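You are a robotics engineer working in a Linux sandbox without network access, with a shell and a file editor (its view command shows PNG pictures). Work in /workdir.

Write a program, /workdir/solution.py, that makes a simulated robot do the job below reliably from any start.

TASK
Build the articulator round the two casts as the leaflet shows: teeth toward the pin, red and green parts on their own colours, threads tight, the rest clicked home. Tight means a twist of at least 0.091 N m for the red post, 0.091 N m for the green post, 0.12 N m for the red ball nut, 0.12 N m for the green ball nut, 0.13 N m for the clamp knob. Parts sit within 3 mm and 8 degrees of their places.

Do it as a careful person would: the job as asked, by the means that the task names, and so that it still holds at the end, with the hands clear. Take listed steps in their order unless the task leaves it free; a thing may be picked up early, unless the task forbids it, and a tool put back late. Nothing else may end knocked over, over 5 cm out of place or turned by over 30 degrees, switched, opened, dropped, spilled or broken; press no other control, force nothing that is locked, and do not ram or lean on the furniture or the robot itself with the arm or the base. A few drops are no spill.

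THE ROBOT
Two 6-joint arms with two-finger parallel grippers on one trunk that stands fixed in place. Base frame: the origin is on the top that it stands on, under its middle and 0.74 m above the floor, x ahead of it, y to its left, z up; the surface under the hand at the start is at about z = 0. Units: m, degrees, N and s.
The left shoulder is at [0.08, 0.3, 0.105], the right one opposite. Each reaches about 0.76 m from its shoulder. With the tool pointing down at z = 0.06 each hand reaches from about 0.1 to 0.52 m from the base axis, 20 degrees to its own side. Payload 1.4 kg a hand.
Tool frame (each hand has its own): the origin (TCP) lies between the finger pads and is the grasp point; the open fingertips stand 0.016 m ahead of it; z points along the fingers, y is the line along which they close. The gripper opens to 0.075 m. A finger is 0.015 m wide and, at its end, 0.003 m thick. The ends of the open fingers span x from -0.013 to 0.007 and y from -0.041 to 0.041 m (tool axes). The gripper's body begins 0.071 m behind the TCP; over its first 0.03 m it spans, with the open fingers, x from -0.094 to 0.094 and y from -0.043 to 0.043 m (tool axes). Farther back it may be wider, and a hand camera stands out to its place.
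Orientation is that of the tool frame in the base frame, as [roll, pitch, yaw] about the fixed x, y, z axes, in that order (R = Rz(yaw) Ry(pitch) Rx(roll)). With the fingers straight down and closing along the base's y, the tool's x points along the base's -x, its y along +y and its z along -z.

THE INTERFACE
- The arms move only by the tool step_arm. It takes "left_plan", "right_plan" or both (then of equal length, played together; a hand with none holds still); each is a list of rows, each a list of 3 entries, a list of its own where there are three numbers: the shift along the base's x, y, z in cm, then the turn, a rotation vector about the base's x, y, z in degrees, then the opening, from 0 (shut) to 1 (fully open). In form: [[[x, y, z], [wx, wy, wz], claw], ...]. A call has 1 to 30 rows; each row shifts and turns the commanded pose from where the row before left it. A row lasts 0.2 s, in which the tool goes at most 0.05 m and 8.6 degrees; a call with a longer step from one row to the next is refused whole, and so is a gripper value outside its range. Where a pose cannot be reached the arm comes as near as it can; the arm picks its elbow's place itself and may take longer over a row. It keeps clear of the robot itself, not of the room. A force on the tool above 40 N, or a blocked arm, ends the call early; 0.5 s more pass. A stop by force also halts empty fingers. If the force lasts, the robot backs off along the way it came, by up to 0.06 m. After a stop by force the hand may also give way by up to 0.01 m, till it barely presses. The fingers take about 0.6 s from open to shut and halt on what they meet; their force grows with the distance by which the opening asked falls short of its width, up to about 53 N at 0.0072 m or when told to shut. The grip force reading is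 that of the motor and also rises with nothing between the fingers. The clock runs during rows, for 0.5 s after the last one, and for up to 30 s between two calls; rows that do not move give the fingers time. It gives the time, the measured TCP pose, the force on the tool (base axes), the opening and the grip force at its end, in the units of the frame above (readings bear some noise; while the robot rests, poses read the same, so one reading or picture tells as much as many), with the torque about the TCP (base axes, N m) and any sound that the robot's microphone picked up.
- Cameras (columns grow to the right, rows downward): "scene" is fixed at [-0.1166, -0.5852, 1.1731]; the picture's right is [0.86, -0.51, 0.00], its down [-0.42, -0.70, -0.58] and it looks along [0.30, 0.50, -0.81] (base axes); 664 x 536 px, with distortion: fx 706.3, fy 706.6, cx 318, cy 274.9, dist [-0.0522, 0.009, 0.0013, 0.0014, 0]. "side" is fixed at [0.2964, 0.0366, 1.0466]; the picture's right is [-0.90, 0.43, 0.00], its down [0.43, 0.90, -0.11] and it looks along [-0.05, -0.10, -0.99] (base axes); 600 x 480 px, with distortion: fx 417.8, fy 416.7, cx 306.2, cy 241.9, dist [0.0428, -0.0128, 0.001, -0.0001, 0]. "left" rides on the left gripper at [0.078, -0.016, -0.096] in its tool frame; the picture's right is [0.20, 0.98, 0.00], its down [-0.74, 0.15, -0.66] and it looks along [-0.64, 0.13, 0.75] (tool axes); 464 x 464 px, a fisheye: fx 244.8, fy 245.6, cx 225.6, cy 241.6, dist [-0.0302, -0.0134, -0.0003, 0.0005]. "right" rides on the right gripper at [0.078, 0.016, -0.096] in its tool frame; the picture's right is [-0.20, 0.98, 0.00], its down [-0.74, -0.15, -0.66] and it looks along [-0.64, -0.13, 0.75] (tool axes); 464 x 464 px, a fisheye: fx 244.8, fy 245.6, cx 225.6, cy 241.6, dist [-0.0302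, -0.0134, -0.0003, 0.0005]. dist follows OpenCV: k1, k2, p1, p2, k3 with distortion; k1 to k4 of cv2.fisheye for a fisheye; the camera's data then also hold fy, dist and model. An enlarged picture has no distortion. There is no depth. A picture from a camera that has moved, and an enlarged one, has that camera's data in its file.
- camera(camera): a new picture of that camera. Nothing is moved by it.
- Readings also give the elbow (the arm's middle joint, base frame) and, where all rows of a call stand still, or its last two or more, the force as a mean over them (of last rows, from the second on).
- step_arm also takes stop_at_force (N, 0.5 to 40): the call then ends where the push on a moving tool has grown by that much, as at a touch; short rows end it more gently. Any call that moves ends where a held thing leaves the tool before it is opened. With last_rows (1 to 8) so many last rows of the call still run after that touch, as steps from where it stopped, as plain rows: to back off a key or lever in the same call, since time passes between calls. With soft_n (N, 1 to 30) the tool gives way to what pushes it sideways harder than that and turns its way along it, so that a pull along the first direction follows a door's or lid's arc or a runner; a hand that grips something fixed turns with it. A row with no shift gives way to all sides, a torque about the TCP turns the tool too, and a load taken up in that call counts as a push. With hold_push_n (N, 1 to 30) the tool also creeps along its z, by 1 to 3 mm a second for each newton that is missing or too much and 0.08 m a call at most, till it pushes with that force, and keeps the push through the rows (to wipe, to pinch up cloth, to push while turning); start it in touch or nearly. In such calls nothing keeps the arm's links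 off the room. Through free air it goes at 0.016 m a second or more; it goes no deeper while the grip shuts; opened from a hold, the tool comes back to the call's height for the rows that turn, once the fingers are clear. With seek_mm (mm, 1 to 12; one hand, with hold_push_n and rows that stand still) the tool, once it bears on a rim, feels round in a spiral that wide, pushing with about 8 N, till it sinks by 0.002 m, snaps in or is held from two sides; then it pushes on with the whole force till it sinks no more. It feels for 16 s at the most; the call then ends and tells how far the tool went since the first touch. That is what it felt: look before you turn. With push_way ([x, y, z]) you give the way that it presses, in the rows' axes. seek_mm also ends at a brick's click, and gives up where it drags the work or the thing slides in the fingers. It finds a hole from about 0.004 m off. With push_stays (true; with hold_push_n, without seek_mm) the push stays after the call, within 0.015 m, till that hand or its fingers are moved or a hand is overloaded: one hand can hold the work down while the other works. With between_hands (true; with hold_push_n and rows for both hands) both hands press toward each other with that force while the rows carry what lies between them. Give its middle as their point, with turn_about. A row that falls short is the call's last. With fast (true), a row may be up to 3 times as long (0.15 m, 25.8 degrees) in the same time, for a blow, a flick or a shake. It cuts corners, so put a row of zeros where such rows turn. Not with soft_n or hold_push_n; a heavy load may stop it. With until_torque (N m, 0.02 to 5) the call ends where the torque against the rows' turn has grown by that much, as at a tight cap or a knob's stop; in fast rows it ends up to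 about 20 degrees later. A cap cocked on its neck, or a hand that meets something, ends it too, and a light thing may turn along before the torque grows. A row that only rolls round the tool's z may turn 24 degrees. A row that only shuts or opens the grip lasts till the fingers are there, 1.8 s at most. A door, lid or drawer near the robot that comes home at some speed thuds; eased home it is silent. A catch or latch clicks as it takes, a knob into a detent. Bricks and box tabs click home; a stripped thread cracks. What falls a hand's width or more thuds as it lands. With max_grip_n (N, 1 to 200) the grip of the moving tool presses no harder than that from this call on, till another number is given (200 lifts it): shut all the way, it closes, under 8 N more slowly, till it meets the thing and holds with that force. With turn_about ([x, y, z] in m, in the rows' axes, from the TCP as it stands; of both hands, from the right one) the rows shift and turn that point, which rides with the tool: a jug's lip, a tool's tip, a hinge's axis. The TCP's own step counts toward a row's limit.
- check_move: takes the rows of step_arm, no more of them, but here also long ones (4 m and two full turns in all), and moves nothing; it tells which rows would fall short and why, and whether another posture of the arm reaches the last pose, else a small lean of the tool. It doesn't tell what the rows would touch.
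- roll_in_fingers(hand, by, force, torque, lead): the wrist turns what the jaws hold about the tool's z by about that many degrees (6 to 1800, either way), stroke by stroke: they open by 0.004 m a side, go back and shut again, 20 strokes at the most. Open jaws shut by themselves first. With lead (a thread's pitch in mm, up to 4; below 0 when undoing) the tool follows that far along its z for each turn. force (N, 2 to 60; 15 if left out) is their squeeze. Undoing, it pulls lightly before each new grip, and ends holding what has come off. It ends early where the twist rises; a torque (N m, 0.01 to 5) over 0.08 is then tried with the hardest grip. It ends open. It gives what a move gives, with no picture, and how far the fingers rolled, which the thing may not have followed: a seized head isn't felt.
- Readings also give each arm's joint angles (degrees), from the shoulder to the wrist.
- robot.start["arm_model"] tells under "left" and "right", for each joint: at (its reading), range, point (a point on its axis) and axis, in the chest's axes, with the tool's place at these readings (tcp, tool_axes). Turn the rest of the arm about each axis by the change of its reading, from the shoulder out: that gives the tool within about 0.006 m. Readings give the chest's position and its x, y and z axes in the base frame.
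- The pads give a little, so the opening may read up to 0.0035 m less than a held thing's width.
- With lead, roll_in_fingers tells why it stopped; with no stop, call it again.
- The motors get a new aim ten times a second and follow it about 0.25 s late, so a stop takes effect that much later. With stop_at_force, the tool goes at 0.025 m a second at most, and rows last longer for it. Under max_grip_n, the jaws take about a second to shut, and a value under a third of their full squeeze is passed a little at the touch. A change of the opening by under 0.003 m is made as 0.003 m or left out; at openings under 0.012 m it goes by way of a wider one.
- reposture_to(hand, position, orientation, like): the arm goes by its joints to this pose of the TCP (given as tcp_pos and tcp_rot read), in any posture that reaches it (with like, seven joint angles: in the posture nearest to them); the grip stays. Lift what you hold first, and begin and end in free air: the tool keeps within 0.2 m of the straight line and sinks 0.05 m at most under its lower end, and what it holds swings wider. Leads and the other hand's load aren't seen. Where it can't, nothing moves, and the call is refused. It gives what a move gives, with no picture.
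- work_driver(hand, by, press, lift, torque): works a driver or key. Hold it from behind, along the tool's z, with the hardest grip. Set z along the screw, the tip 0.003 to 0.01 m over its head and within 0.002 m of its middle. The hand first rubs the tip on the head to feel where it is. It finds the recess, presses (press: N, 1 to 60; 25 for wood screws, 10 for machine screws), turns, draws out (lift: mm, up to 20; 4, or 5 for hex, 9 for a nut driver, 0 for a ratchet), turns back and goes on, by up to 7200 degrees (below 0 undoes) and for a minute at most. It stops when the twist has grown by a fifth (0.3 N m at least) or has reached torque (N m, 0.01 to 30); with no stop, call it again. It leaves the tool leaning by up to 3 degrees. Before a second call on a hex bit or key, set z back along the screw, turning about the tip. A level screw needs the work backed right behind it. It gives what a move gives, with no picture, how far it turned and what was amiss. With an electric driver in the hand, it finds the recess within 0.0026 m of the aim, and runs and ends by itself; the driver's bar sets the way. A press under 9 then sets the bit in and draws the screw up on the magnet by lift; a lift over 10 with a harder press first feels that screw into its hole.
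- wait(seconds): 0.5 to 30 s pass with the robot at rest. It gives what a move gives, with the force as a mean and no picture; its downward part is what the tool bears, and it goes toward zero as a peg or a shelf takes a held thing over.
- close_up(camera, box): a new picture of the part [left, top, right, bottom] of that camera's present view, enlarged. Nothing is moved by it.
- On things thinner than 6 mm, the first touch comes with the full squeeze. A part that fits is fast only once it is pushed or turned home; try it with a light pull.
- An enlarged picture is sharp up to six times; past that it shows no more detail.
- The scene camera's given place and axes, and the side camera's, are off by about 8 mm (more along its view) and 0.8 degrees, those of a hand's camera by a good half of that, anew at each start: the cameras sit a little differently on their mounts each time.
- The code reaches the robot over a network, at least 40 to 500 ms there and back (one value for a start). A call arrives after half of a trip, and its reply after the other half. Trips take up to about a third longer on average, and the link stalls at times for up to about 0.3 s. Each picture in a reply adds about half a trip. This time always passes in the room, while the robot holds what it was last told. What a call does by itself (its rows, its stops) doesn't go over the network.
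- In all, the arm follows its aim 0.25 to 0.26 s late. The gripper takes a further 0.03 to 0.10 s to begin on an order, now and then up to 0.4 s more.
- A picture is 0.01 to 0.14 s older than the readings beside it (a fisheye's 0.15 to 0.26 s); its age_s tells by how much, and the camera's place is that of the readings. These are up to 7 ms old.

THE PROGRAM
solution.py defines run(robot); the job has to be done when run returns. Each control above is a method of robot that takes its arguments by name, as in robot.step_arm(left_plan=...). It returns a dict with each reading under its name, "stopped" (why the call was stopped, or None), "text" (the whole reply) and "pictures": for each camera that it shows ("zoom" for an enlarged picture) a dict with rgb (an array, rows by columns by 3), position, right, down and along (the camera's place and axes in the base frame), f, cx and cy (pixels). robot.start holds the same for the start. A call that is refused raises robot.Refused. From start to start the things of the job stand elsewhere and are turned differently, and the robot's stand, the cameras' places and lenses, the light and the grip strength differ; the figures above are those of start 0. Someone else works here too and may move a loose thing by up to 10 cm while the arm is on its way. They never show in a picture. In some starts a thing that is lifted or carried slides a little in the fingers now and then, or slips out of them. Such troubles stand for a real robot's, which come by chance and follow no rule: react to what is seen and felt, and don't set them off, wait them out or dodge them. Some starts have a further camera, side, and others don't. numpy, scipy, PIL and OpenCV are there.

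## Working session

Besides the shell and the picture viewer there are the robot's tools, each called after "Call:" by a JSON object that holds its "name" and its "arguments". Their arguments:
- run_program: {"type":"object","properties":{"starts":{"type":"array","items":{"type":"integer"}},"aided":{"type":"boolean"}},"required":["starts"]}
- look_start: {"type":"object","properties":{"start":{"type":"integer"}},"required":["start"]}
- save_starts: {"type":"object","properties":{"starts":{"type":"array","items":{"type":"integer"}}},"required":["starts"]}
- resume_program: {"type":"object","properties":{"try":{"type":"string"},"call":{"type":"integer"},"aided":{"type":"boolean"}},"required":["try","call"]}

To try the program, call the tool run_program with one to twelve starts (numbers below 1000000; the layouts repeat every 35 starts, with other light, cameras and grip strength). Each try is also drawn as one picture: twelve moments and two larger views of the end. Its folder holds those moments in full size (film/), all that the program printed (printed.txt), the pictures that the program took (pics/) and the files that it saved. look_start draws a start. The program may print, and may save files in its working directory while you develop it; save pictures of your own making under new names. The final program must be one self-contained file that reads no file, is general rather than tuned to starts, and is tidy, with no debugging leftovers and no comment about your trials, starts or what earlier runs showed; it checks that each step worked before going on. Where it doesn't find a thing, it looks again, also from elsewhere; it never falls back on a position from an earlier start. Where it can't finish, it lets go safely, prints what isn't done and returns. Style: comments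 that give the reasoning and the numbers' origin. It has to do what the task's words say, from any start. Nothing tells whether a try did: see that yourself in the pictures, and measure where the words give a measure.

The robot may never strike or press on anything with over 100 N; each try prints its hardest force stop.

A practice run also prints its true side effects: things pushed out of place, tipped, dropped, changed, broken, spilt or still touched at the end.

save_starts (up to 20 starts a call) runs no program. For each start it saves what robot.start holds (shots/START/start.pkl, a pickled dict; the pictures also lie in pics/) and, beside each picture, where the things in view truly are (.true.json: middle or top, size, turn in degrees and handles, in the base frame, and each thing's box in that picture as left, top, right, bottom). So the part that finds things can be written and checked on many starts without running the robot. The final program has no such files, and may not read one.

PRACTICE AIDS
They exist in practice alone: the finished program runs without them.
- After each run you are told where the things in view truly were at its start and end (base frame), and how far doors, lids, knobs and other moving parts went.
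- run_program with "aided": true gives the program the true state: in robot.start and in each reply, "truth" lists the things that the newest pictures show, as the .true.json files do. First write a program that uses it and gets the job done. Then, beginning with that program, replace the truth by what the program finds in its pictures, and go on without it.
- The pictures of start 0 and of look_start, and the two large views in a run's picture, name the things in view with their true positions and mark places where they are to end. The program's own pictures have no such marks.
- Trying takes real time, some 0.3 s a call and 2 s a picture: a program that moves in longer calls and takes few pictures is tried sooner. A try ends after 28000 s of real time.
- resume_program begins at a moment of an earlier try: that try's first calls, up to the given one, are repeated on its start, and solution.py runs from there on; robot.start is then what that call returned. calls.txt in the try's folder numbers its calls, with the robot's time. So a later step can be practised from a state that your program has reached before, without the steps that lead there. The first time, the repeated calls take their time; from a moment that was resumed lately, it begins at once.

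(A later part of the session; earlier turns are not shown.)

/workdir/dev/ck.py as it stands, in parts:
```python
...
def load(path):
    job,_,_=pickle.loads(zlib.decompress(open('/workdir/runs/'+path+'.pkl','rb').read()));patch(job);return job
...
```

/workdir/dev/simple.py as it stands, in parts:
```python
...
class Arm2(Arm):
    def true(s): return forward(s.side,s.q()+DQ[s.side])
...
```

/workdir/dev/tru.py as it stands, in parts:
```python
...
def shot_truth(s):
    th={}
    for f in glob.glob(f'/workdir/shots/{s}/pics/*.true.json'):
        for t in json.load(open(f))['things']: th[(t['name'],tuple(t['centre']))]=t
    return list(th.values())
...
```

Call:
{"name": "run_program", "arguments": {"starts": [105,107,108,109,111,112,114,115,116,133], "aided": false}}

```text
start 105: the program ran to its end; ended at 2873 s after 2214 calls; force stops 0; side effects: none; picture: runs/040_start105/film.png
truly, at the start (base frame, m): lower articulator frame middle [0.3, 0.13, 0.014], turned -90.0 degrees; black mounting plate middle [0.155, 0.236, 0.007], turned 43.0 degrees; yellow lower cast middle [0.26, 0.365, 0.017], turned 82.0 degrees; blue upper cast middle [0.12, -0.125, 0.021], turned -12.0 degrees; orange mounting plate middle [0.259, -0.059, 0.015], turned 162.0 degrees; cross bar middle [0.45, 0.133, 0.004], turned -153.0 degrees; upper articulator frame middle [0.392, 0.321, 0.01], turned -89.0 degrees; guide pin middle [0.387, -0.166, 0.061], turned -88.0 degrees; pin table middle [0.461, 0.216, 0.005], turned 112.0 degrees; red post middle [0.381, 0.002, 0.05], turned -88.0 degrees; green post middle [0.382, -0.04, 0.05], turned -88.0 degrees; red ball nut middle [0.416, 0.155, 0.009], turned -72.0 degrees; green ball nut middle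 [0.452, -0.232, 0.009], turned -77.0 degrees; clamp knob middle [0.266, 0.02, 0.007], turned 85.0 degrees; joint cap middle [0.311, -0.153, 0.011], turned -154.0 degrees; joint cap middle [0.155, 0.01, 0.006], turned 154.0 degrees
truly, at the end (base frame, m): lower articulator frame middle [0.302, 0.132, 0.014], turned -91.0 degrees; black mounting plate middle [0.307, 0.132, 0.023], turned -92.0 degrees; yellow lower cast middle [0.306, 0.132, 0.041], turned -93.0 degrees; blue upper cast middle [0.306, 0.132, 0.077], turned -94.0 degrees; orange mounting plate middle [0.307, 0.132, 0.108], turned -96.0 degrees; cross bar middle [0.363, 0.131, 0.082], turned 89.0 degrees; upper articulator frame middle [0.305, 0.133, 0.111], turned -92.0 degrees; guide pin middle [0.243, 0.135, 0.078], turned -35.0 degrees; pin table middle [0.243, 0.133, 0.021], turned -52.0 degrees; red post middle [0.364, 0.181, 0.056], turned 77.0 degrees; green post middle [0.362, 0.081, 0.056], turned -77.0 degrees; red ball nut middle [0.364, 0.181, 0.098], turned 92.0 degrees; green ball nut middle [0.362, 0.081, 0.098], turned -127.0 degrees; clamp knob middle [0.307, 0.132, 0.121], turned 46.0 degrees; joint cap middle [0.361, 0.081, 0.119], turned 30.0 degrees; joint cap middle [0.365, 0.181, 0.119], turned -32.0 degrees
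upper cast, attempt 1: the upper cast is not in the fingers
The articulator is built.

start 107: the program ran to its end; ended at 3941 s after 2538 calls; force stops 0; side effects: none; picture: runs/040_start107/film.png
truly, at the start (base frame, m): lower articulator frame middle [0.286, 0.05, 0.014], turned -89.0 degrees; black mounting plate middle [0.254, 0.195, 0.007], turned -19.0 degrees; yellow lower cast middle [0.159, 0.162, 0.017], turned -87.0 degrees; blue upper cast middle [0.132, -0.039, 0.021], turned 34.0 degrees; orange mounting plate middle [0.21, -0.15, 0.015], turned 92.0 degrees; cross bar middle [0.47, 0.032, 0.004], turned 96.0 degrees; upper articulator frame middle [0.403, 0.2, 0.01], turned -90.0 degrees; guide pin middle [0.406, -0.233, 0.061], turned -88.0 degrees; pin table middle [0.488, -0.023, 0.011], turned -130.0 degrees; red post middle [0.4, -0.065, 0.05], turned -88.0 degrees; green post middle [0.402, -0.107, 0.05], turned -88.0 degrees; red ball nut middle [0.294, -0.258, 0.009], turned 173.0 degrees; green ball nut middle [0.497, -0.171, 0.009], turned 52.0 degrees; clamp knob middle [0.5, -0.298, 0.007], turned 134.0 degrees; joint cap middle [0.282, -0.114, 0.006], turned 36.0 degrees; joint cap middle [0.49, -0.074, 0.006], turned -121.0 degrees
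truly, at the end (base frame, m): lower articulator frame middle [0.287, 0.051, 0.014], turned -90.0 degrees; black mounting plate middle [0.254, 0.195, 0.007], turned -19.0 degrees; yellow lower cast middle [0.159, 0.162, 0.017], turned -87.0 degrees; blue upper cast middle [0.132, -0.039, 0.021], turned 34.0 degrees; orange mounting plate middle [0.21, -0.15, 0.015], turned 92.0 degrees; cross bar middle [0.348, 0.052, 0.082], turned 90.0 degrees; upper articulator frame middle [0.403, 0.2, 0.01], turned -90.0 degrees; guide pin middle [0.406, -0.233, 0.061], turned -87.0 degrees; pin table middle [0.238, -0.003, 0.005], turned 101.0 degrees; red post middle [0.348, 0.101, 0.056], turned 91.0 degrees; green post middle [0.349, 0.001, 0.056], turned -71.0 degrees; red ball nut middle [0.348, 0.101, 0.098], turned 148.0 degrees; green ball nut middle [0.311, -0.002, 0.008], turned 117.0 degrees; clamp knob middle [0.5, -0.298, 0.007], turned 134.0 degrees; joint cap middle [0.282, -0.114, 0.006], turned 36.0 degrees; joint cap middle [0.49, -0.074, 0.006], turned -121.0 degrees
cross bar, attempt 1: the pin table has not stayed where it was put
green ball nut, attempt 1: the green ball nut is not in the fingers
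green ball nut, attempt 2: no hand can take the green ball nut
green ball nut, attempt 3: no hand can take the green ball nut
green ball nut, attempt 4: no hand can take the green ball nut
green ball nut, attempt 5: no hand can take the green ball nut
green ball nut, attempt 6: no hand can take the green ball nut
green ball nut, attempt 7: no hand can take the green ball nut
green ball nut, attempt 8: the green ball nut is nowhere to be seen
green ball nut, attempt 9: the green ball nut is nowhere to be seen
green ball nut, attempt 10: the green ball nut is nowhere to be seen
Given up: the green ball nut could not be fitted
Not done: green ball nut, black plate, pin table, lower cast, upper cast, orange plate, upper frame, guide pin, clamp knob, support pin, joint cap, joint cap

start 108: the program ran to its end; ended at 2859 s after 2116 calls; force stops 0; side effects: none; picture: runs/040_start108/film.png
truly, at the start (base frame, m): lower articulator frame middle [0.3, -0.27, 0.014], turned -90.0 degrees; black mounting plate middle [0.29, -0.057, 0.007], turned -69.0 degrees; yellow lower cast middle [0.066, -0.127, 0.017], turned -172.0 degrees; blue upper cast middle [0.281, -0.447, 0.021], turned 52.0 degrees; orange mounting plate middle [0.146, -0.409, 0.015], turned 168.0 degrees; cross bar middle [0.482, -0.296, 0.004], turned 67.0 degrees; upper articulator frame middle [0.426, -0.123, 0.01], turned 96.0 degrees; guide pin middle [0.414, -0.554, 0.061], turned -90.0 degrees; pin table middle [0.059, -0.468, 0.005], turned -50.0 degrees; red post middle [0.414, -0.386, 0.05], turned -90.0 degrees; green post middle [0.414, -0.428, 0.05], turned -90.0 degrees; red ball nut middle [0.454, -0.281, 0.008], turned 171.0 degrees; green ball nut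 middle [0.404, -0.333, 0.009], turned -159.0 degrees; clamp knob middle [0.453, -0.318, 0.01], turned 66.0 degrees; joint cap middle [0.473, -0.608, 0.006], turned 54.0 degrees; joint cap middle [0.49, -0.436, 0.006], turned 45.0 degrees
truly, at the end (base frame, m): lower articulator frame middle [0.301, -0.27, 0.014], turned -90.0 degrees; black mounting plate middle [0.306, -0.27, 0.023], turned 90.0 degrees; yellow lower cast middle [0.305, -0.27, 0.041], turned -91.0 degrees; blue upper cast middle [0.305, -0.27, 0.077], turned -93.0 degrees; orange mounting plate middle [0.306, -0.27, 0.108], turned -94.0 degrees; cross bar middle [0.362, -0.269, 0.082], turned 91.0 degrees; upper articulator frame middle [0.304, -0.269, 0.111], turned -90.0 degrees; guide pin middle [0.242, -0.27, 0.078], turned -76.0 degrees; pin table middle [0.242, -0.27, 0.021], turned 119.0 degrees; red post middle [0.362, -0.219, 0.056], turned 88.0 degrees; green post middle [0.362, -0.319, 0.056], turned -84.0 degrees; red ball nut middle [0.362, -0.219, 0.098], turned 51.0 degrees; green ball nut middle [0.362, -0.319, 0.098], turned -96.0 degrees; clamp knob middle [0.306, -0.27, 0.121], turned 108.0 degrees; joint cap middle [0.363, -0.319, 0.119], turned -142.0 degrees; joint cap middle [0.362, -0.219, 0.119], turned -81.0 degrees
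cross bar, attempt 1: the cross bar is not in the fingers
black plate, attempt 1: the black plate is not in the fingers
The articulator is built.

start 109: the program ran to its end; ended at 2863 s after 2187 calls; force stops 0; side effects: none; picture: runs/040_start109/film.png
truly, at the start (base frame, m): lower articulator frame middle [0.271, -0.075, 0.014], turned -93.0 degrees; black mounting plate middle [0.116, -0.041, 0.007], turned -7.0 degrees; yellow lower cast middle [0.108, 0.105, 0.017], turned 94.0 degrees; blue upper cast middle [0.266, -0.284, 0.021], turned -42.0 degrees; orange mounting plate middle [0.27, -0.194, 0.015], turned -95.0 degrees; cross bar middle [0.435, -0.071, 0.004], turned -162.0 degrees; upper articulator frame middle [0.386, 0.108, 0.01], turned -90.0 degrees; guide pin middle [0.414, -0.354, 0.061], turned -90.0 degrees; pin table middle [0.17, -0.332, 0.005], turned 2.0 degrees; red post middle [0.414, -0.186, 0.05], turned -90.0 degrees; green post middle [0.414, -0.228, 0.05], turned -90.0 degrees; red ball nut middle [0.472, -0.312, 0.009], turned 19.0 degrees; green ball nut middle [0.186, -0.21, 0.009], turned 168.0 degrees; clamp knob middle [0.488, -0.14, 0.007], turned 69.0 degrees; joint cap middle [0.482, -0.251, 0.006], turned 61.0 degrees; joint cap middle [0.418, -0.128, 0.006], turned -67.0 degrees
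truly, at the end (base frame, m): lower articulator frame middle [0.273, -0.075, 0.014], turned -91.0 degrees; black mounting plate middle [0.278, -0.075, 0.023], turned 88.0 degrees; yellow lower cast middle [0.277, -0.076, 0.041], turned -93.0 degrees; blue upper cast middle [0.277, -0.076, 0.077], turned -94.0 degrees; orange mounting plate middle [0.278, -0.076, 0.108], turned -96.0 degrees; cross bar middle [0.334, -0.075, 0.082], turned -91.0 degrees; upper articulator frame middle [0.276, -0.075, 0.111], turned -91.0 degrees; guide pin middle [0.214, -0.074, 0.078], turned -31.0 degrees; pin table middle [0.214, -0.074, 0.021], turned 20.0 degrees; red post middle [0.335, -0.026, 0.056], turned 147.0 degrees; green post middle [0.333, -0.126, 0.056], turned 152.0 degrees; red ball nut middle [0.335, -0.026, 0.098], turned 85.0 degrees; green ball nut middle [0.333, -0.126, 0.098], turned -95.0 degrees; clamp knob middle [0.278, -0.076, 0.121], turned -164.0 degrees; joint cap middle [0.333, -0.126, 0.119], turned -6.0 degrees; joint cap middle [0.335, -0.026, 0.119], turned -96.0 degrees
red ball nut, attempt 1: the fingers have missed the red ball nut
clamp knob, attempt 1: the hand does not go where it is aimed
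The articulator is built.

start 111: the program ran to its end; ended at 3317 s after 2571 calls; force stops 0; side effects: none; picture: runs/040_start111/film.png
truly, at the start (base frame, m): lower articulator frame middle [0.313, -0.267, 0.014], turned -91.0 degrees; black mounting plate middle [0.306, -0.14, 0.007], turned 47.0 degrees; yellow lower cast middle [0.12, -0.16, 0.017], turned -56.0 degrees; blue upper cast middle [0.276, -0.497, 0.021], turned 62.0 degrees; orange mounting plate middle [0.185, -0.289, 0.015], turned 68.0 degrees; cross bar middle [0.459, -0.294, 0.004], turned 137.0 degrees; upper articulator frame middle [0.403, -0.002, 0.01], turned -2.0 degrees; guide pin middle [0.421, -0.565, 0.061], turned -94.0 degrees; pin table middle [0.558, -0.615, 0.005], turned -176.0 degrees; red post middle [0.431, -0.397, 0.05], turned -94.0 degrees; green post middle [0.429, -0.439, 0.05], turned -94.0 degrees; red ball nut middle [0.446, -0.339, 0.009], turned 161.0 degrees; green ball nut middle [0.249, -0.564, 0.009], turned 73.0 degrees; clamp knob middle [0.495, -0.561, 0.007], turned -172.0 degrees; joint cap middle [0.321, -0.551, 0.006], turned -163.0 degrees; joint cap middle [0.102, -0.495, 0.006], turned -171.0 degrees
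truly, at the end (base frame, m): lower articulator frame middle [0.316, -0.269, 0.014], turned -88.0 degrees; black mounting plate middle [0.321, -0.269, 0.023], turned 91.0 degrees; yellow lower cast middle [0.32, -0.27, 0.041], turned -90.0 degrees; blue upper cast middle [0.32, -0.269, 0.077], turned -92.0 degrees; orange mounting plate middle [0.321, -0.27, 0.108], turned -93.0 degrees; cross bar middle [0.376, -0.267, 0.082], turned -88.0 degrees; upper articulator frame middle [0.318, -0.269, 0.111], turned -88.0 degrees; guide pin middle [0.257, -0.271, 0.078], turned -52.0 degrees; pin table middle [0.257, -0.271, 0.021], turned -53.0 degrees; red post middle [0.375, -0.217, 0.056], turned -66.0 degrees; green post middle [0.378, -0.317, 0.056], turned 145.0 degrees; red ball nut middle [0.375, -0.217, 0.098], turned 104.0 degrees; green ball nut middle [0.378, -0.317, 0.098], turned -106.0 degrees; clamp knob middle [0.321, -0.27, 0.121], turned -176.0 degrees; joint cap middle [0.379, -0.317, 0.119], turned -171.0 degrees; joint cap middle [0.375, -0.217, 0.119], turned 141.0 degrees
green ball nut, attempt 1: the green ball nut is not where it was
green ball nut, attempt 2: the green ball nut is not where it was
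green ball nut, attempt 3: the green ball nut is not where it was
green ball nut, attempt 4: the green ball nut is not where it was
black plate, attempt 1: the black plate is not where it was
joint cap, attempt 1: the joint cap is not where it was
joint cap, attempt 1: the joint cap does not go on
joint cap, attempt 2: the joint cap does not go on
The articulator is built.

start 112: the program ran to its end; ended at 2974 s after 2092 calls; force stops 0; side effects: none; picture: runs/040_start112/film.png
truly, at the start (base frame, m): lower articulator frame middle [0.287, 0.219, 0.014], turned -92.0 degrees; black mounting plate middle [0.158, 0.287, 0.007], turned 108.0 degrees; yellow lower cast middle [0.112, 0.438, 0.017], turned 41.0 degrees; blue upper cast middle [0.142, 0.079, 0.021], turned 5.0 degrees; orange mounting plate middle [0.276, 0.05, 0.015], turned -45.0 degrees; cross bar middle [0.415, 0.217, 0.004], turned -93.0 degrees; upper articulator frame middle [0.393, 0.402, 0.01], turned -93.0 degrees; guide pin middle [0.414, -0.054, 0.061], turned -90.0 degrees; pin table middle [0.474, 0.009, 0.005], turned -3.0 degrees; red post middle [0.414, 0.114, 0.05], turned -90.0 degrees; green post middle [0.414, 0.072, 0.05], turned -90.0 degrees; red ball nut middle [0.389, 0.211, 0.012], turned 152.0 degrees; green ball nut middle [0.211, -0.077, 0.009], turned -126.0 degrees; clamp knob middle [0.495, 0.275, 0.007], turned -168.0 degrees; joint cap middle [0.391, 0.013, 0.016], turned -179.0 degrees; joint cap middle [0.496, 0.146, 0.006], turned -38.0 degrees
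truly, at the end (base frame, m): lower articulator frame middle [0.287, 0.22, 0.014], turned -92.0 degrees; black mounting plate middle [0.292, 0.22, 0.023], turned -92.0 degrees; yellow lower cast middle [0.292, 0.22, 0.041], turned -93.0 degrees; blue upper cast middle [0.292, 0.22, 0.077], turned -94.0 degrees; orange mounting plate middle [0.293, 0.219, 0.108], turned -94.0 degrees; cross bar middle [0.348, 0.218, 0.082], turned 88.0 degrees; upper articulator frame middle [0.29, 0.22, 0.111], turned -92.0 degrees; guide pin middle [0.229, 0.221, 0.078], turned -47.0 degrees; pin table middle [0.228, 0.221, 0.021], turned -157.0 degrees; red post middle [0.35, 0.268, 0.056], turned -168.0 degrees; green post middle [0.347, 0.168, 0.056], turned 64.0 degrees; red ball nut middle [0.35, 0.268, 0.098], turned 91.0 degrees; green ball nut middle [0.347, 0.168, 0.098], turned -125.0 degrees; clamp knob middle [0.293, 0.219, 0.121], turned 136.0 degrees; joint cap middle [0.35, 0.268, 0.119], turned 82.0 degrees; joint cap middle [0.347, 0.168, 0.119], turned 165.0 degrees
red ball nut, attempt 1: the red ball nut is not where it was
black plate, attempt 1: the arm was stopped
pin table, attempt 1: the pin table is not where it was
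support pin, attempt 1: the support pin is not where it was
The articulator is built.

start 114: the program ran to its end; ended at 3100 s after 2136 calls; force stops 0; side effects: none; picture: runs/040_start114/film.png
truly, at the start (base frame, m): lower articulator frame middle [0.276, 0.03, 0.014], turned -91.0 degrees; black mounting plate middle [0.288, 0.186, 0.007], turned -156.0 degrees; yellow lower cast middle [0.175, 0.16, 0.017], turned 138.0 degrees; blue upper cast middle [0.135, 0.058, 0.021], turned -170.0 degrees; orange mounting plate middle [0.235, -0.093, 0.015], turned -125.0 degrees; cross bar middle [0.476, -0.047, 0.004], turned 83.0 degrees; upper articulator frame middle [0.414, 0.181, 0.01], turned -89.0 degrees; guide pin middle [0.408, -0.243, 0.061], turned -94.0 degrees; pin table middle [0.402, 0.072, 0.005], turned 171.0 degrees; red post middle [0.418, -0.076, 0.05], turned -93.0 degrees; green post middle [0.416, -0.118, 0.05], turned -93.0 degrees; red ball nut middle [0.245, -0.251, 0.009], turned -1.0 degrees; green ball nut middle [0.47, -0.216, 0.009], turned 63.0 degrees; clamp knob middle [0.355, -0.111, 0.017], turned -33.0 degrees; joint cap middle [0.309, -0.086, 0.006], turned -171.0 degrees; joint cap middle [0.35, -0.197, 0.016], turned 80.0 degrees
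truly, at the end (base frame, m): lower articulator frame middle [0.277, 0.03, 0.014], turned -92.0 degrees; black mounting plate middle [0.282, 0.029, 0.023], turned 88.0 degrees; yellow lower cast middle [0.282, 0.029, 0.041], turned -93.0 degrees; blue upper cast middle [0.281, 0.03, 0.077], turned -95.0 degrees; orange mounting plate middle [0.282, 0.029, 0.108], turned -96.0 degrees; cross bar middle [0.338, 0.028, 0.082], turned 89.0 degrees; upper articulator frame middle [0.28, 0.03, 0.111], turned -92.0 degrees; guide pin middle [0.218, 0.032, 0.078], turned -57.0 degrees; pin table middle [0.218, 0.031, 0.021], turned -18.0 degrees; red post middle [0.339, 0.078, 0.056], turned 67.0 degrees; green post middle [0.336, -0.022, 0.056], turned -75.0 degrees; red ball nut middle [0.339, 0.078, 0.098], turned 89.0 degrees; green ball nut middle [0.336, -0.022, 0.098], turned -69.0 degrees; clamp knob middle [0.282, 0.029, 0.121], turned -35.0 degrees; joint cap middle [0.34, 0.078, 0.119], turned 79.0 degrees; joint cap middle [0.336, -0.022, 0.119], turned -147.0 degrees
The articulator is built.

start 115: the program ran to its end; ended at 4024 s after 2123 calls; force stops 0; side effects: none; picture: runs/040_start115/film.png
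truly, at the start (base frame, m): lower articulator frame middle [0.276, 0.024, 0.014], turned 86.0 degrees; black mounting plate middle [0.13, 0.046, 0.007], turned 10.0 degrees; yellow lower cast middle [0.182, 0.268, 0.017], turned -78.0 degrees; blue upper cast middle [0.264, -0.24, 0.021], turned 162.0 degrees; orange mounting plate middle [0.095, -0.156, 0.015], turned 166.0 degrees; cross bar middle [0.387, 0.005, 0.004], turned -89.0 degrees; upper articulator frame middle [0.373, 0.212, 0.01], turned -96.0 degrees; guide pin middle [0.407, -0.268, 0.061], turned -91.0 degrees; pin table middle [0.472, -0.002, 0.005], turned -6.0 degrees; red post middle [0.408, -0.1, 0.05], turned -91.0 degrees; green post middle [0.408, -0.142, 0.05], turned -91.0 degrees; red ball nut middle [0.202, -0.24, 0.009], turned 94.0 degrees; green ball nut middle [0.353, -0.126, 0.019], turned 28.0 degrees; clamp knob middle [0.484, -0.262, 0.007], turned 17.0 degrees; joint cap middle [0.549, -0.222, 0.006], turned -163.0 degrees; joint cap middle [0.476, -0.092, 0.006], turned 68.0 degrees
truly, at the end (base frame, m): lower articulator frame middle [0.275, 0.024, 0.014], turned 85.0 degrees; black mounting plate middle [0.27, 0.025, 0.023], turned -96.0 degrees; yellow lower cast middle [0.271, 0.025, 0.041], turned 83.0 degrees; blue upper cast middle [0.272, 0.025, 0.077], turned 82.0 degrees; orange mounting plate middle [0.271, 0.025, 0.108], turned 80.0 degrees; cross bar middle [0.214, 0.029, 0.082], turned -95.0 degrees; upper articulator frame middle [0.273, 0.024, 0.111], turned 85.0 degrees; guide pin middle [0.335, 0.019, 0.078], turned -54.0 degrees; pin table middle [0.334, 0.019, 0.021], turned 33.0 degrees; red post middle [0.21, -0.021, 0.056], turned -52.0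 degrees; green post middle [0.219, 0.079, 0.056], turned -53.0 degrees; red ball nut middle [0.21, -0.021, 0.098], turned 31.0 degrees; green ball nut middle [0.219, 0.079, 0.098], turned 72.0 degrees; clamp knob middle [0.271, 0.025, 0.121], turned 32.0 degrees; joint cap middle [0.219, 0.079, 0.119], turned 133.0 degrees; joint cap middle [0.21, -0.021, 0.119], turned 112.0 degrees
The articulator is built.

start 116: the program ran to its end; ended at 6448 s after 4110 calls; force stops 0; side effects: none; picture: runs/040_start116/film.png
truly, at the start (base frame, m): lower articulator frame middle [0.31, -0.08, 0.014], turned -84.0 degrees; black mounting plate middle [0.212, 0.137, 0.007], turned 6.0 degrees; yellow lower cast middle [0.088, 0.136, 0.017], turned 16.0 degrees; blue upper cast middle [0.285, -0.221, 0.021], turned -173.0 degrees; orange mounting plate middle [0.207, -0.242, 0.015], turned -82.0 degrees; cross bar middle [0.459, -0.012, 0.004], turned -46.0 degrees; upper articulator frame middle [0.402, 0.2, 0.01], turned -1.0 degrees; guide pin middle [0.414, -0.354, 0.061], turned -90.0 degrees; pin table middle [0.456, 0.013, 0.01], turned 14.0 degrees; red post middle [0.414, -0.186, 0.05], turned -90.0 degrees; green post middle [0.414, -0.228, 0.05], turned -90.0 degrees; red ball nut middle [0.466, -0.251, 0.009], turned 94.0 degrees; green ball nut middle [0.322, -0.327, 0.009], turned -40.0 degrees; clamp knob middle [0.313, 0.076, 0.007], turned -84.0 degrees; joint cap middle [0.569, -0.361, 0.006], turned -178.0 degrees; joint cap middle [0.488, -0.158, 0.006], turned 12.0 degrees
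truly, at the end (base frame, m): lower articulator frame middle [0.309, -0.079, 0.014], turned -82.0 degrees; black mounting plate middle [0.314, -0.078, 0.023], turned -83.0 degrees; yellow lower cast middle [0.314, -0.079, 0.041], turned -84.0 degrees; blue upper cast middle [0.314, -0.079, 0.077], turned -86.0 degrees; orange mounting plate middle [0.314, -0.079, 0.108], turned -88.0 degrees; cross bar middle [0.37, -0.071, 0.082], turned 98.0 degrees; upper articulator frame middle [0.312, -0.078, 0.111], turned -83.0 degrees; guide pin middle [0.25, -0.086, 0.078], turned -41.0 degrees; pin table middle [0.251, -0.087, 0.021], turned 64.0 degrees; red post middle [0.363, -0.022, 0.056], turned -68.0 degrees; green post middle [0.377, -0.121, 0.056], turned -70.0 degrees; red ball nut middle [0.363, -0.022, 0.098], turned 151.0 degrees; green ball nut middle [0.377, -0.121, 0.098], turned -109.0 degrees; clamp knob middle [0.314, -0.079, 0.121], turned -137.0 degrees; joint cap middle [0.569, -0.361, 0.006], turned -178.0 degrees; joint cap middle [0.488, -0.158, 0.006], turned 12.0 degrees
lower cast, attempt 1: the lower cast is not where it was
lower cast, attempt 2: the lower cast is not where it was
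upper frame, attempt 1: the upper frame is not where it was
support pin, attempt 1: no hand can take the support pin
support pin, attempt 2: no hand can take the support pin
support pin, attempt 3: no hand can take the support pin
support pin, attempt 4: no hand can take the support pin
support pin, attempt 5: no hand can take the support pin
support pin, attempt 6: no hand can take the support pin
support pin, attempt 7: the support pin is not where it was
support pin, attempt 8: no hand can take the support pin
support pin, attempt 9: no hand can take the support pin
support pin, attempt 10: the support pin is not where it was
Given up: the support pin could not be fitted
Not done: support pin, joint cap, joint cap

start 133: the program ran to its end; ended at 2833 s after 2169 calls; force stops 0; side effects: none; picture: runs/040_start133/film.png
truly, at the start (base frame, m): lower articulator frame middle [0.3, 0.03, 0.014], turned -90.0 degrees; black mounting plate middle [0.112, 0.104, 0.007], turned 166.0 degrees; yellow lower cast middle [0.172, 0.261, 0.017], turned 21.0 degrees; blue upper cast middle [0.159, -0.215, 0.021], turned -145.0 degrees; orange mounting plate middle [0.171, -0.074, 0.015], turned 49.0 degrees; cross bar middle [0.482, -0.174, 0.004], turned 90.0 degrees; upper articulator frame middle [0.375, 0.215, 0.01], turned -98.0 degrees; guide pin middle [0.417, -0.243, 0.061], turned -89.0 degrees; pin table middle [0.204, 0.129, 0.005], turned 46.0 degrees; red post middle [0.416, -0.076, 0.05], turned -89.0 degrees; green post middle [0.416, -0.118, 0.05], turned -89.0 degrees; red ball nut middle [0.509, -0.274, 0.009], turned 104.0 degrees; green ball nut middle [0.47, -0.2, 0.012], turned -100.0 degrees; clamp knob middle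 [0.426, -0.017, 0.007], turned 44.0 degrees; joint cap middle [0.247, -0.208, 0.006], turned 126.0 degrees; joint cap middle [0.354, -0.08, 0.016], turned 37.0 degrees
truly, at the end (base frame, m): lower articulator frame middle [0.301, 0.029, 0.014], turned -91.0 degrees; black mounting plate middle [0.307, 0.029, 0.023], turned 88.0 degrees; yellow lower cast middle [0.306, 0.03, 0.041], turned -91.0 degrees; blue upper cast middle [0.306, 0.03, 0.077], turned -92.0 degrees; orange mounting plate middle [0.306, 0.03, 0.108], turned -92.0 degrees; cross bar middle [0.362, 0.028, 0.082], turned 89.0 degrees; upper articulator frame middle [0.304, 0.029, 0.111], turned -92.0 degrees; guide pin middle [0.242, 0.031, 0.078], turned -60.0 degrees; pin table middle [0.242, 0.03, 0.021], turned -73.0 degrees; red post middle [0.363, 0.078, 0.056], turned 77.0 degrees; green post middle [0.361, -0.022, 0.056], turned 147.0 degrees; red ball nut middle [0.363, 0.078, 0.098], turned 145.0 degrees; green ball nut middle [0.361, -0.022, 0.098], turned -60.0 degrees; clamp knob middle [0.306, 0.03, 0.121], turned 23.0 degrees; joint cap middle [0.361, -0.022, 0.119], turned 32.0 degrees; joint cap middle [0.364, 0.078, 0.119], turned 43.0 degrees
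The articulator is built.
```

```bash
cd /workdir; ls runs | tail -10; ls runs/040_start107 runs/040_start107/film; ls runs/040_start107/pics | tail -5; for s in 105 107 108 109 111 112 114 115 116 133; do echo $s $(grep -c -i -E "snap|click" runs/040_start$s/calls.txt); done; tail -3 runs/040_start107/calls.txt; cut -d' ' -f4- runs/040_start107/calls.txt | sort | uniq -c
```

```text
040_start105
040_start107
040_start108
040_start109
040_start111
040_start112
040_start114
040_start115
040_start116
040_start133
runs/040_start107:
calls.txt
film
film.png
pics
printed.txt
solution.py

runs/040_start107/film:
00_0s.png
01_61s.png
02_185s.png
03_359s.png
04_690s.png
05_952s.png
06_1449s.png
07_1989s.png
08_2451s.png
09_2864s.png
10_3528s.png
11_3941s.png
966_zoom.png
976_zoom.json
976_zoom.png
992_zoom.json
992_zoom.png
105 0
107 0
108 0
109 0
111 0
112 0
114 0
115 0
116 0
133 0
2536 3938.2 s step_arm
2537 3939.0 s step_arm
2538 3941.2 s step_arm
     32 camera
    982 close_up
    273 reposture_to
   1251 step_arm
```

View /workdir/runs/040_start107/film.png

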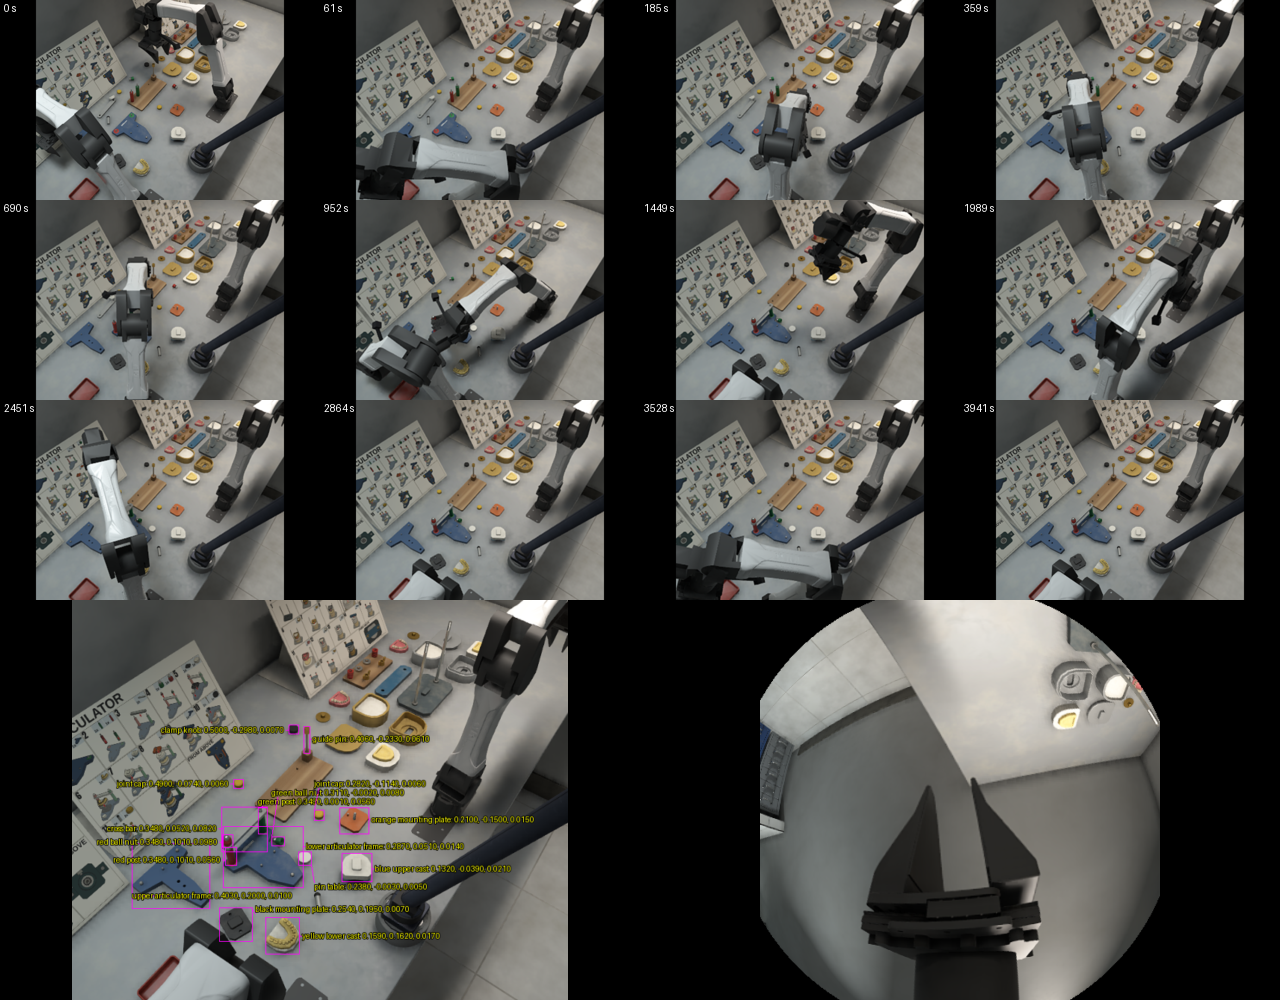

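View /workdir/runs/040_start116/film.png

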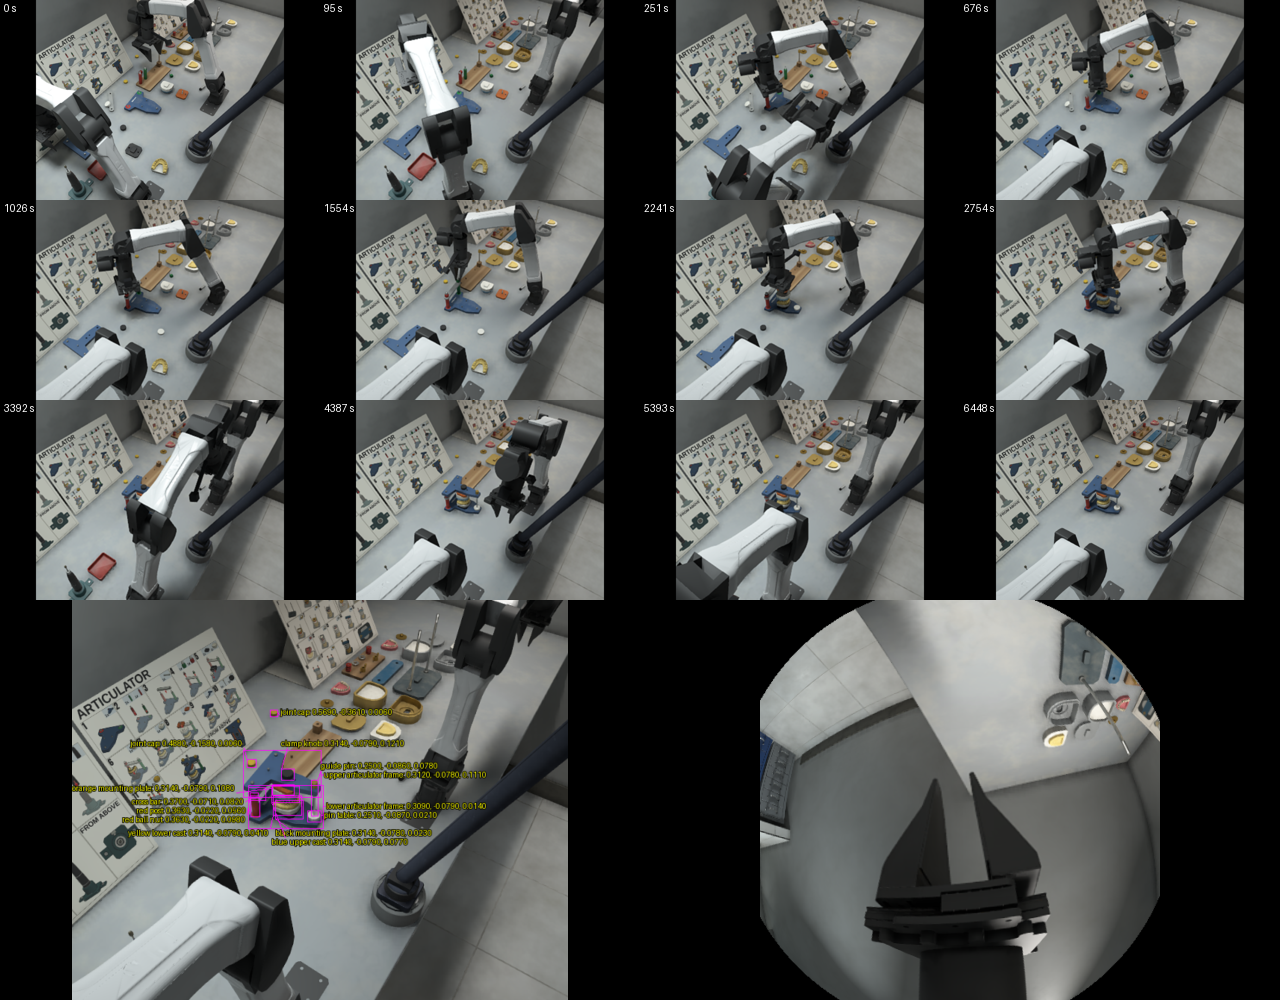

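```bash
cd /workdir; for s in 105 107 108 109 111 112 114 115 116 133; do echo $s $(stat -c %y runs/040_start$s/solution.py | cut -c12-19) $(stat -c %y runs/040_start$s/film.png | cut -c12-19); done; ls shots | tr '\n' ' '; python3 - <<'EOF'
import json,glob
for s in (11,46,81,116):
    for f in glob.glob('/workdir/shots/%d/**/*.true.json'%s,recursive=True):
        d=json.load(open(f))
        d=d if isinstance(d,list) else d.get('things',d)
        for t in d:
            if 'rod' in t['name']: print(f,t)
EOF
cat dev/mp.py dev/why2.py dev/ck.py
```

```text
105 05:06:31 00:00:00
107 05:06:32 00:00:00
108 05:06:14 00:00:00
109 05:05:58 00:00:00
111 05:06:14 00:00:00
112 05:06:11 00:00:00
114 05:06:14 00:00:00
115 05:05:58 00:00:00
116 05:05:54 00:00:00
133 05:05:58 00:00:00
0 1 10 11 12 13 14 15 16 17 18 19 2 20 21 22 23 24 25 26 27 28 29 3 30 31 32 33 34 4 5 6 7 8 9 # height map round a point: mp.py ck x y
from ck import *
job=load(sys.argv[1]);R=job.bench.room;x,y=float(sys.argv[2])/1e3,float(sys.argv[3])/1e3
for k in range(int(os.environ.get('GW',0))): R.give_way(np.array([x,y,0]))
c=R.cells(np.array([x,y])).round().astype(int)
for i in range(c[0]+14,c[0]-16,-2): print('%4.0f'%(R.grid[i,0,0]/MM),' '.join('%3.0f'%(R.heights[i,j]/MM) for j in range(c[1]+24,c[1]-25,-2)))
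print('foot',(R.foot[c[1]+24:c[1]-25:-2]/MM).round())
# best grips by their worst margin
from ck import *
def why(B,p,T,lift=DRAW,n=int(os.environ.get("N",5))):
    places=spun(p,T);g=p.grips
    for arm in B.arms:
        sp,gr=np.nonzero(np.abs(places[:,2,:3]@g.pose[:,:3,1].T)<(0.2 if p.spins==ROUND else .75))
        pr=tool_prices(B,arm,p,places[sp],g.pose[gr],g.width[gr],lift,False);k=np.flatnonzero(np.isfinite(pr))
        print(arm.side,len(k))
        if not len(k): continue
        tool=places[sp[k]]@g.pose[gr[k]];q=inverse(arm.side,tool);loc=finger_spheres(opening_for(g.width[gr[k]]));f=placed(tool,loc)
        th,ro=B.arm_clearances(arm,q,loc,B.robot_besides(arm,arm.partner.parking),[p])
        fi=B.clearance(f,[p]);be=np.min([B.clearance(f+(0,0,r,0),[p]) for r in(.005,.02,.04)],0)
        own=apply(g.pose[gr[k]],loc[...,:3]);own=(p.shape.distance(own.reshape(-1,3)).reshape(own.shape[:2])-loc[...,3]).min(1)
        m=np.min([fi-.0006,be-.0006,th-.003,ro-.006,(own-.0035)*100],0)
        site=np.cumsum(np.r_[0,np.abs(np.diff(g.pose[:,:3,1]@(1,2,3)*np.sign(g.pose[:,:3,1]@(1,2,3))+g.width+(g.price>3.99)))>1e-6]);order=np.argsort(-m);first=np.unique((g.price[gr[k]]>3.99)[order]*100+site[gr[k]][order],return_index=True)[1]
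        for j in order[np.sort(first)][:n]:
            hand=placed(tool[j],hand_spheres(arm.side))[None];links=link_spheres(arm.side,q[j][None])
            rb=B.robot_besides(arm,arm.partner.parking)
            d=dict(hand=gap_between(hand[:,:-5],KEEP_OUT)[0],cam=gap_between(hand[:,-5:],KEEP_OUT)[0],fin=gap_between(f[j][None],KEEP_OUT)[0],lnk=gap_between(links[:,4:],KEEP_OUT)[0],hown=gap_between(hand[:,:-5],links[0,:9])[0],cown=gap_between(hand[:,-5:],links[0,:9])[0],fown=gap_between(f[j][None],links[0,:7])[0])
            print('S' if g.price[gr[k[j]]]>3.99 else ' ',(apply(g.pose[gr[k[j]]],TIP)/MM).round(),' m %.1f price %.1f tilt %.0f'%(m[j]/MM,pr[k[j]],angle_between(tool[j,:3,2],-Z)/DEG),(q[j]/DEG).round(),'fing %.1f beside %.1f things %.1f robot %.1f'%(fi[j]/MM,be[j]/MM,th[j]/MM,ro[j]/MM),' '.join('%s %.0f'%(a,b/MM) for a,b in d.items() if b<.02))
if __name__=='__main__':
    job=load(sys.argv[1]);B=job.bench;p=B.parts[int(sys.argv[2])];print('==',sys.argv[1],p.name)
    for k in range(int(os.environ.get('GW',0))): B.room.give_way(p.T[:3,3])
    if os.environ.get('DUE'):
        for o in B.parts[1:int(sys.argv[2])]: B.settle(o);o.home=True
    why(B,p,p.T)
from har import *
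np.set_printoptions(precision=2,suppress=True,linewidth=190)
def load(path):
    job,_,_=pickle.loads(zlib.decompress(open('/workdir/runs/'+path+'.pkl','rb').read()));patch(job);return job
if G['robot'] is None and not os.getcwd().startswith('/workdir/runs'): Arm.would_pass=lambda *a:True
```

View /workdir/runs/040_start116/film/11_6448s.png

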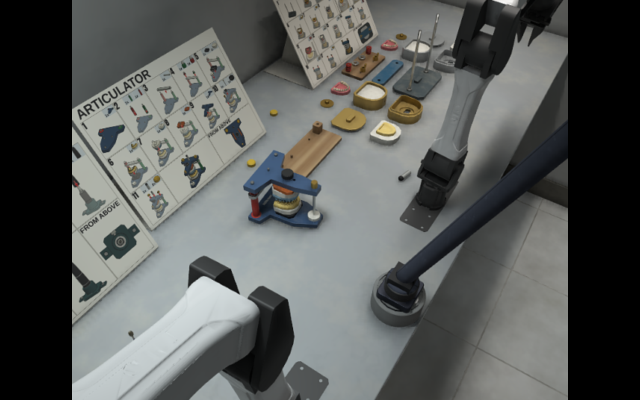

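```bash
cd /workdir; for s in 105 107 116 133; do echo $s; ls -l --time-style=full-iso runs/040_start$s runs/040_start$s/pics | awk '{print $6,substr($7,1,8)}' | sort | uniq -c | sort -k2,3 | sed -n '1,3p;$p'; done; ls -l --time-style=full-iso runs/ | tail -12; find shots/11 | head -20; cat dev/tru.py; sed -n 120,220p dev/har.py
```

```text
105
      5  
   1256 1970-01-01 00:00:00
      1 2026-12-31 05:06:31
      1 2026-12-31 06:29:35
107
      5  
   2038 1970-01-01 00:00:00
      1 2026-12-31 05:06:32
      1 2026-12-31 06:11:05
116
      5  
   3278 1970-01-01 00:00:00
      1 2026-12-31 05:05:54
      1 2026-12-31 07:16:24
133
      5  
   1258 1970-01-01 00:00:00
      1 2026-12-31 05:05:58
      1 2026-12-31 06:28:26
drwxr-xr-x 5 agent agent 4096 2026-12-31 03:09:56.149049428 +0000 038_start86
drwxr-xr-x 5 agent agent 4096 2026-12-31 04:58:53.065288347 +0000 039_start86
drwxr-xr-x 4 agent agent 4096 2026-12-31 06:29:36.720599720 +0000 040_start105
drwxr-xr-x 4 agent agent 4096 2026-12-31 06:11:06.097446716 +0000 040_start107
drwxr-xr-x 4 agent agent 4096 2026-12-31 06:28:02.349377371 +0000 040_start108
drwxr-xr-x 4 agent agent 4096 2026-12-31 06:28:14.481813708 +0000 040_start109
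drwxr-xr-x 4 agent agent 4096 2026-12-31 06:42:41.061315438 +0000 040_start111
drwxr-xr-x 4 agent agent 4096 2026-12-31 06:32:58.321294140 +0000 040_start112
drwxr-xr-x 4 agent agent 4096 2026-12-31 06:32:39.598698294 +0000 040_start114
drwxr-xr-x 4 agent agent 4096 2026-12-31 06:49:43.377330874 +0000 040_start115
drwxr-xr-x 4 agent agent 4096 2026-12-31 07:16:25.297389422 +0000 040_start116
drwxr-xr-x 4 agent agent 4096 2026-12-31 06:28:26.486579087 +0000 040_start133
shots/11
shots/11/start.pkl
shots/11/pics
shots/11/pics/000_scene.png
shots/11/pics/000_left.json
shots/11/pics/000_left.png
shots/11/pics/000_side.true.json
shots/11/pics/000_scene.json
shots/11/pics/000_scene.true.json
shots/11/pics/000_right.true.json
shots/11/pics/000_right.png
shots/11/pics/000_left.true.json
shots/11/pics/000_side.json
shots/11/pics/000_right.json
shots/11/pics/000_side.png
import os
os.environ.setdefault('OMP_NUM_THREADS','1');os.environ.setdefault('OPENBLAS_NUM_THREADS','1')
import sys,json,glob,time; sys.path.insert(0,'/workdir/dev')
from dbg import *
NAME={'lower articulator frame':'lower frame','black mounting plate':'black plate','yellow lower cast':'lower cast','blue upper cast':'upper cast','orange mounting plate':'orange plate','upper articulator frame':'upper frame'}
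def tname(t): return NAME.get(t['name'],t['name'])
def shot_truth(s):
    th={}
    for f in glob.glob(f'/workdir/shots/{s}/pics/*.true.json'):
        for t in json.load(open(f))['things']: th[(t['name'],tuple(t['centre']))]=t
    return list(th.values())
def tpose(t,part,lean_yaw=None):
    sh=part.shape;tl=t['tilt']
    up=leaning(tl) if tl>3 else Z
    T=part.resting(up,[t['yaw']*DEG+(0 if lean_yaw is None else lean_yaw)])[0]
    T[:2,3]+=t['centre'][:2];T[2,3]+=max(0,t['foot_top_z'][0]);return T
    B=job.bench;th=G['start_truth'] if G['aided'] else []
    if G['aided']:
        seen={(t['name'],tuple(np.round(t['centre'],2))):t for t in th+true_all()};th=list(seen.values())
    F=[t for t in th if tname(t)=='lower frame'];off=apply(B.frame.T,B.frame.shape.middle)-F[0]['centre'] if F and B.frame.score>0 else np.zeros(3)
    o=[]
    for p in B.things:
        c=[t for t in th if tname(t)==p.name];m=apply(p.T,p.shape.middle) if p.score>0 else np.full(3,9.)
        d=min([np.linalg.norm((m-off-t['centre'])[:2]) for t in c]) if c else -1e-3
        o.append('%s %.2f%s'%(p.name,p.score,' WRONG' if d>.02 else ''))
    log('SURVEY off',f1(off/MM),'; '.join(o))
def patch(job):
    if not hasattr(job.bench.room,'yields'): job.bench.room.yields=np.zeros(job.bench.room.shape,np.uint8);job.bench.turn_rack()
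    if not hasattr(job.bench.room,'foot'): job.bench.room.foot=np.full(job.bench.room.shape[1],np.inf)
    for a in job.bench.arms:
        if not hasattr(a,'shunned'): a.shunned=[]
        a.parking=np.array([95 if a.side=='left' else -95,6,63,80,0,0])*DEG
    if not hasattr(job.bench.rack,'best_score'): job.bench.rack.best_score=0
    for p,n in zip(job.bench.parts,kit()):
        for k,v in vars(n).items():
            if k not in('value','parent','on','score','home','turned','clicked','duds','cramped','offered','best_score') or not hasattr(p,k): setattr(p,k,v)
def begin(robot,resume=None):
    G.update(robot=robot,log=open('log.txt','w'),aided='truth' in robot.start,start_truth=robot.start.get('truth'));os.makedirs('ov',exist_ok=True);install_logging()
    if resume:
        job,G['calls'],G['n']=pickle.loads(zlib.decompress(open(resume,'rb').read()));G['resumed']=True
        patch(job)
    else:
        job=Job(Proxy());G['phase']='survey';G['job']=job;job.survey();G['phase']=None;check_survey(job,True)
    G['job']=job;return job
def run_parts(job,upto=99,skip=(),attempts=4,room=True):
    core.ATTEMPTS=attempts;core.print=lambda *a:(log('SETBACK',*a),print('%.0f'%G['clock'],*a),isinstance(sys.exc_info()[1],Setback) or log('BUG',traceback.format_exc()))
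    for k,p in enumerate(job.bench.parts[:upto]):
        if p.home or k in skip: continue
        checkpoint(job,'%02d'%k);log('=====',p.name)
        try:
            if k==1 and room: job.make_room()
            job.persist(p)
        except Exception:
            checkpoint(job,'fail');log('FAIL',traceback.format_exc());print('FAIL',p.name,traceback.format_exc().strip().split('\n')[-1]);break
    job.finish();log('END cpu %.0f rss %d'%(time.process_time(),__import__('resource').getrusage(0).ru_maxrss/1024))
```

```bash
cd /workdir; ls -d runs/*_start11 runs/*_start46 runs/*_start2 runs/*_start37 2>/dev/null; ls runs/*_start11/*.pkl runs/*_start2/*.pkl; cd dev; python3 - <<'EOF'
from tru import *
for t in shot_truth(11): print(t['name'],t['centre'],t['yaw'],t['tilt'])
EOF
cd ..; python3 - <<'EOF'
import json,glob,numpy as np
fs=sorted(glob.glob('/workdir/runs/040_start116/pics/*.json'),key=lambda f:int(f.split('/')[-1].split('_')[0]))
print(len(fs));print(open(fs[700]).read())
EOF
```

```text
runs/013_start11
runs/028_start11
runs/029_start2
runs/030_start11
runs/031_start2
runs/013_start11/parts.pkl
runs/028_start11/ck_06.pkl
runs/028_start11/obs.pkl
runs/028_start11/sends.pkl
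runs/030_start11/ck_01.pkl
runs/030_start11/ck_02.pkl
runs/030_start11/ck_03.pkl
runs/030_start11/ck_04.pkl
runs/030_start11/ck_05.pkl
runs/030_start11/ck_06.pkl
runs/030_start11/ck_07.pkl
runs/030_start11/ck_08.pkl
runs/030_start11/ck_09.pkl
runs/030_start11/obs.pkl
runs/030_start11/sends.pkl
runs/031_start2/ck_01.pkl
runs/031_start2/ck_07.pkl
runs/031_start2/obs.pkl
runs/031_start2/sends.pkl
lower articulator frame [0.31, -0.08, 0.014] -84.0 0
black mounting plate [0.212, 0.137, 0.007] 6.0 0
yellow lower cast [0.088, 0.136, 0.017] 16.0 0
blue upper cast [0.285, -0.221, 0.021] -173.0 0
orange mounting plate [0.207, -0.242, 0.015] -82.0 0
cross bar [0.459, -0.012, 0.004] -46.0 0
upper articulator frame [0.402, 0.2, 0.01] -1.0 0
guide pin [0.414, -0.354, 0.061] -90.0 0
pin table [0.456, 0.013, 0.01] 14.0 31
red post [0.414, -0.186, 0.05] -90.0 0
green post [0.414, -0.228, 0.05] -90.0 0
red ball nut [0.466, -0.251, 0.009] 94.0 90
green ball nut [0.322, -0.327, 0.009] -40.0 90
clamp knob [0.313, 0.076, 0.007] -84.0 0
joint cap [0.569, -0.361, 0.006] -178.0 0
joint cap [0.488, -0.158, 0.006] 12.0 0
1638
{"position": [0.04, 0.2806, 1.3631], "right": [-0.8441, -0.5363, 0.0], "down": [-0.5097, 0.8023, -0.3107], "along": [0.1666, -0.2622, -0.9505], "f": 2050.9, "cx": 500.2, "cy": -234.3, "age_s": 0.107}
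```

Call:
{"name": "save_starts", "arguments": {"starts": [116,107]}}

```text
shots/116: start.pkl, pics/000_scene.true.json, pics/000_right.true.json, pics/000_left.true.json, pics/000_side.true.json
shots/107: start.pkl, pics/000_scene.true.json, pics/000_right.true.json, pics/000_left.true.json, pics/000_side.true.json
```

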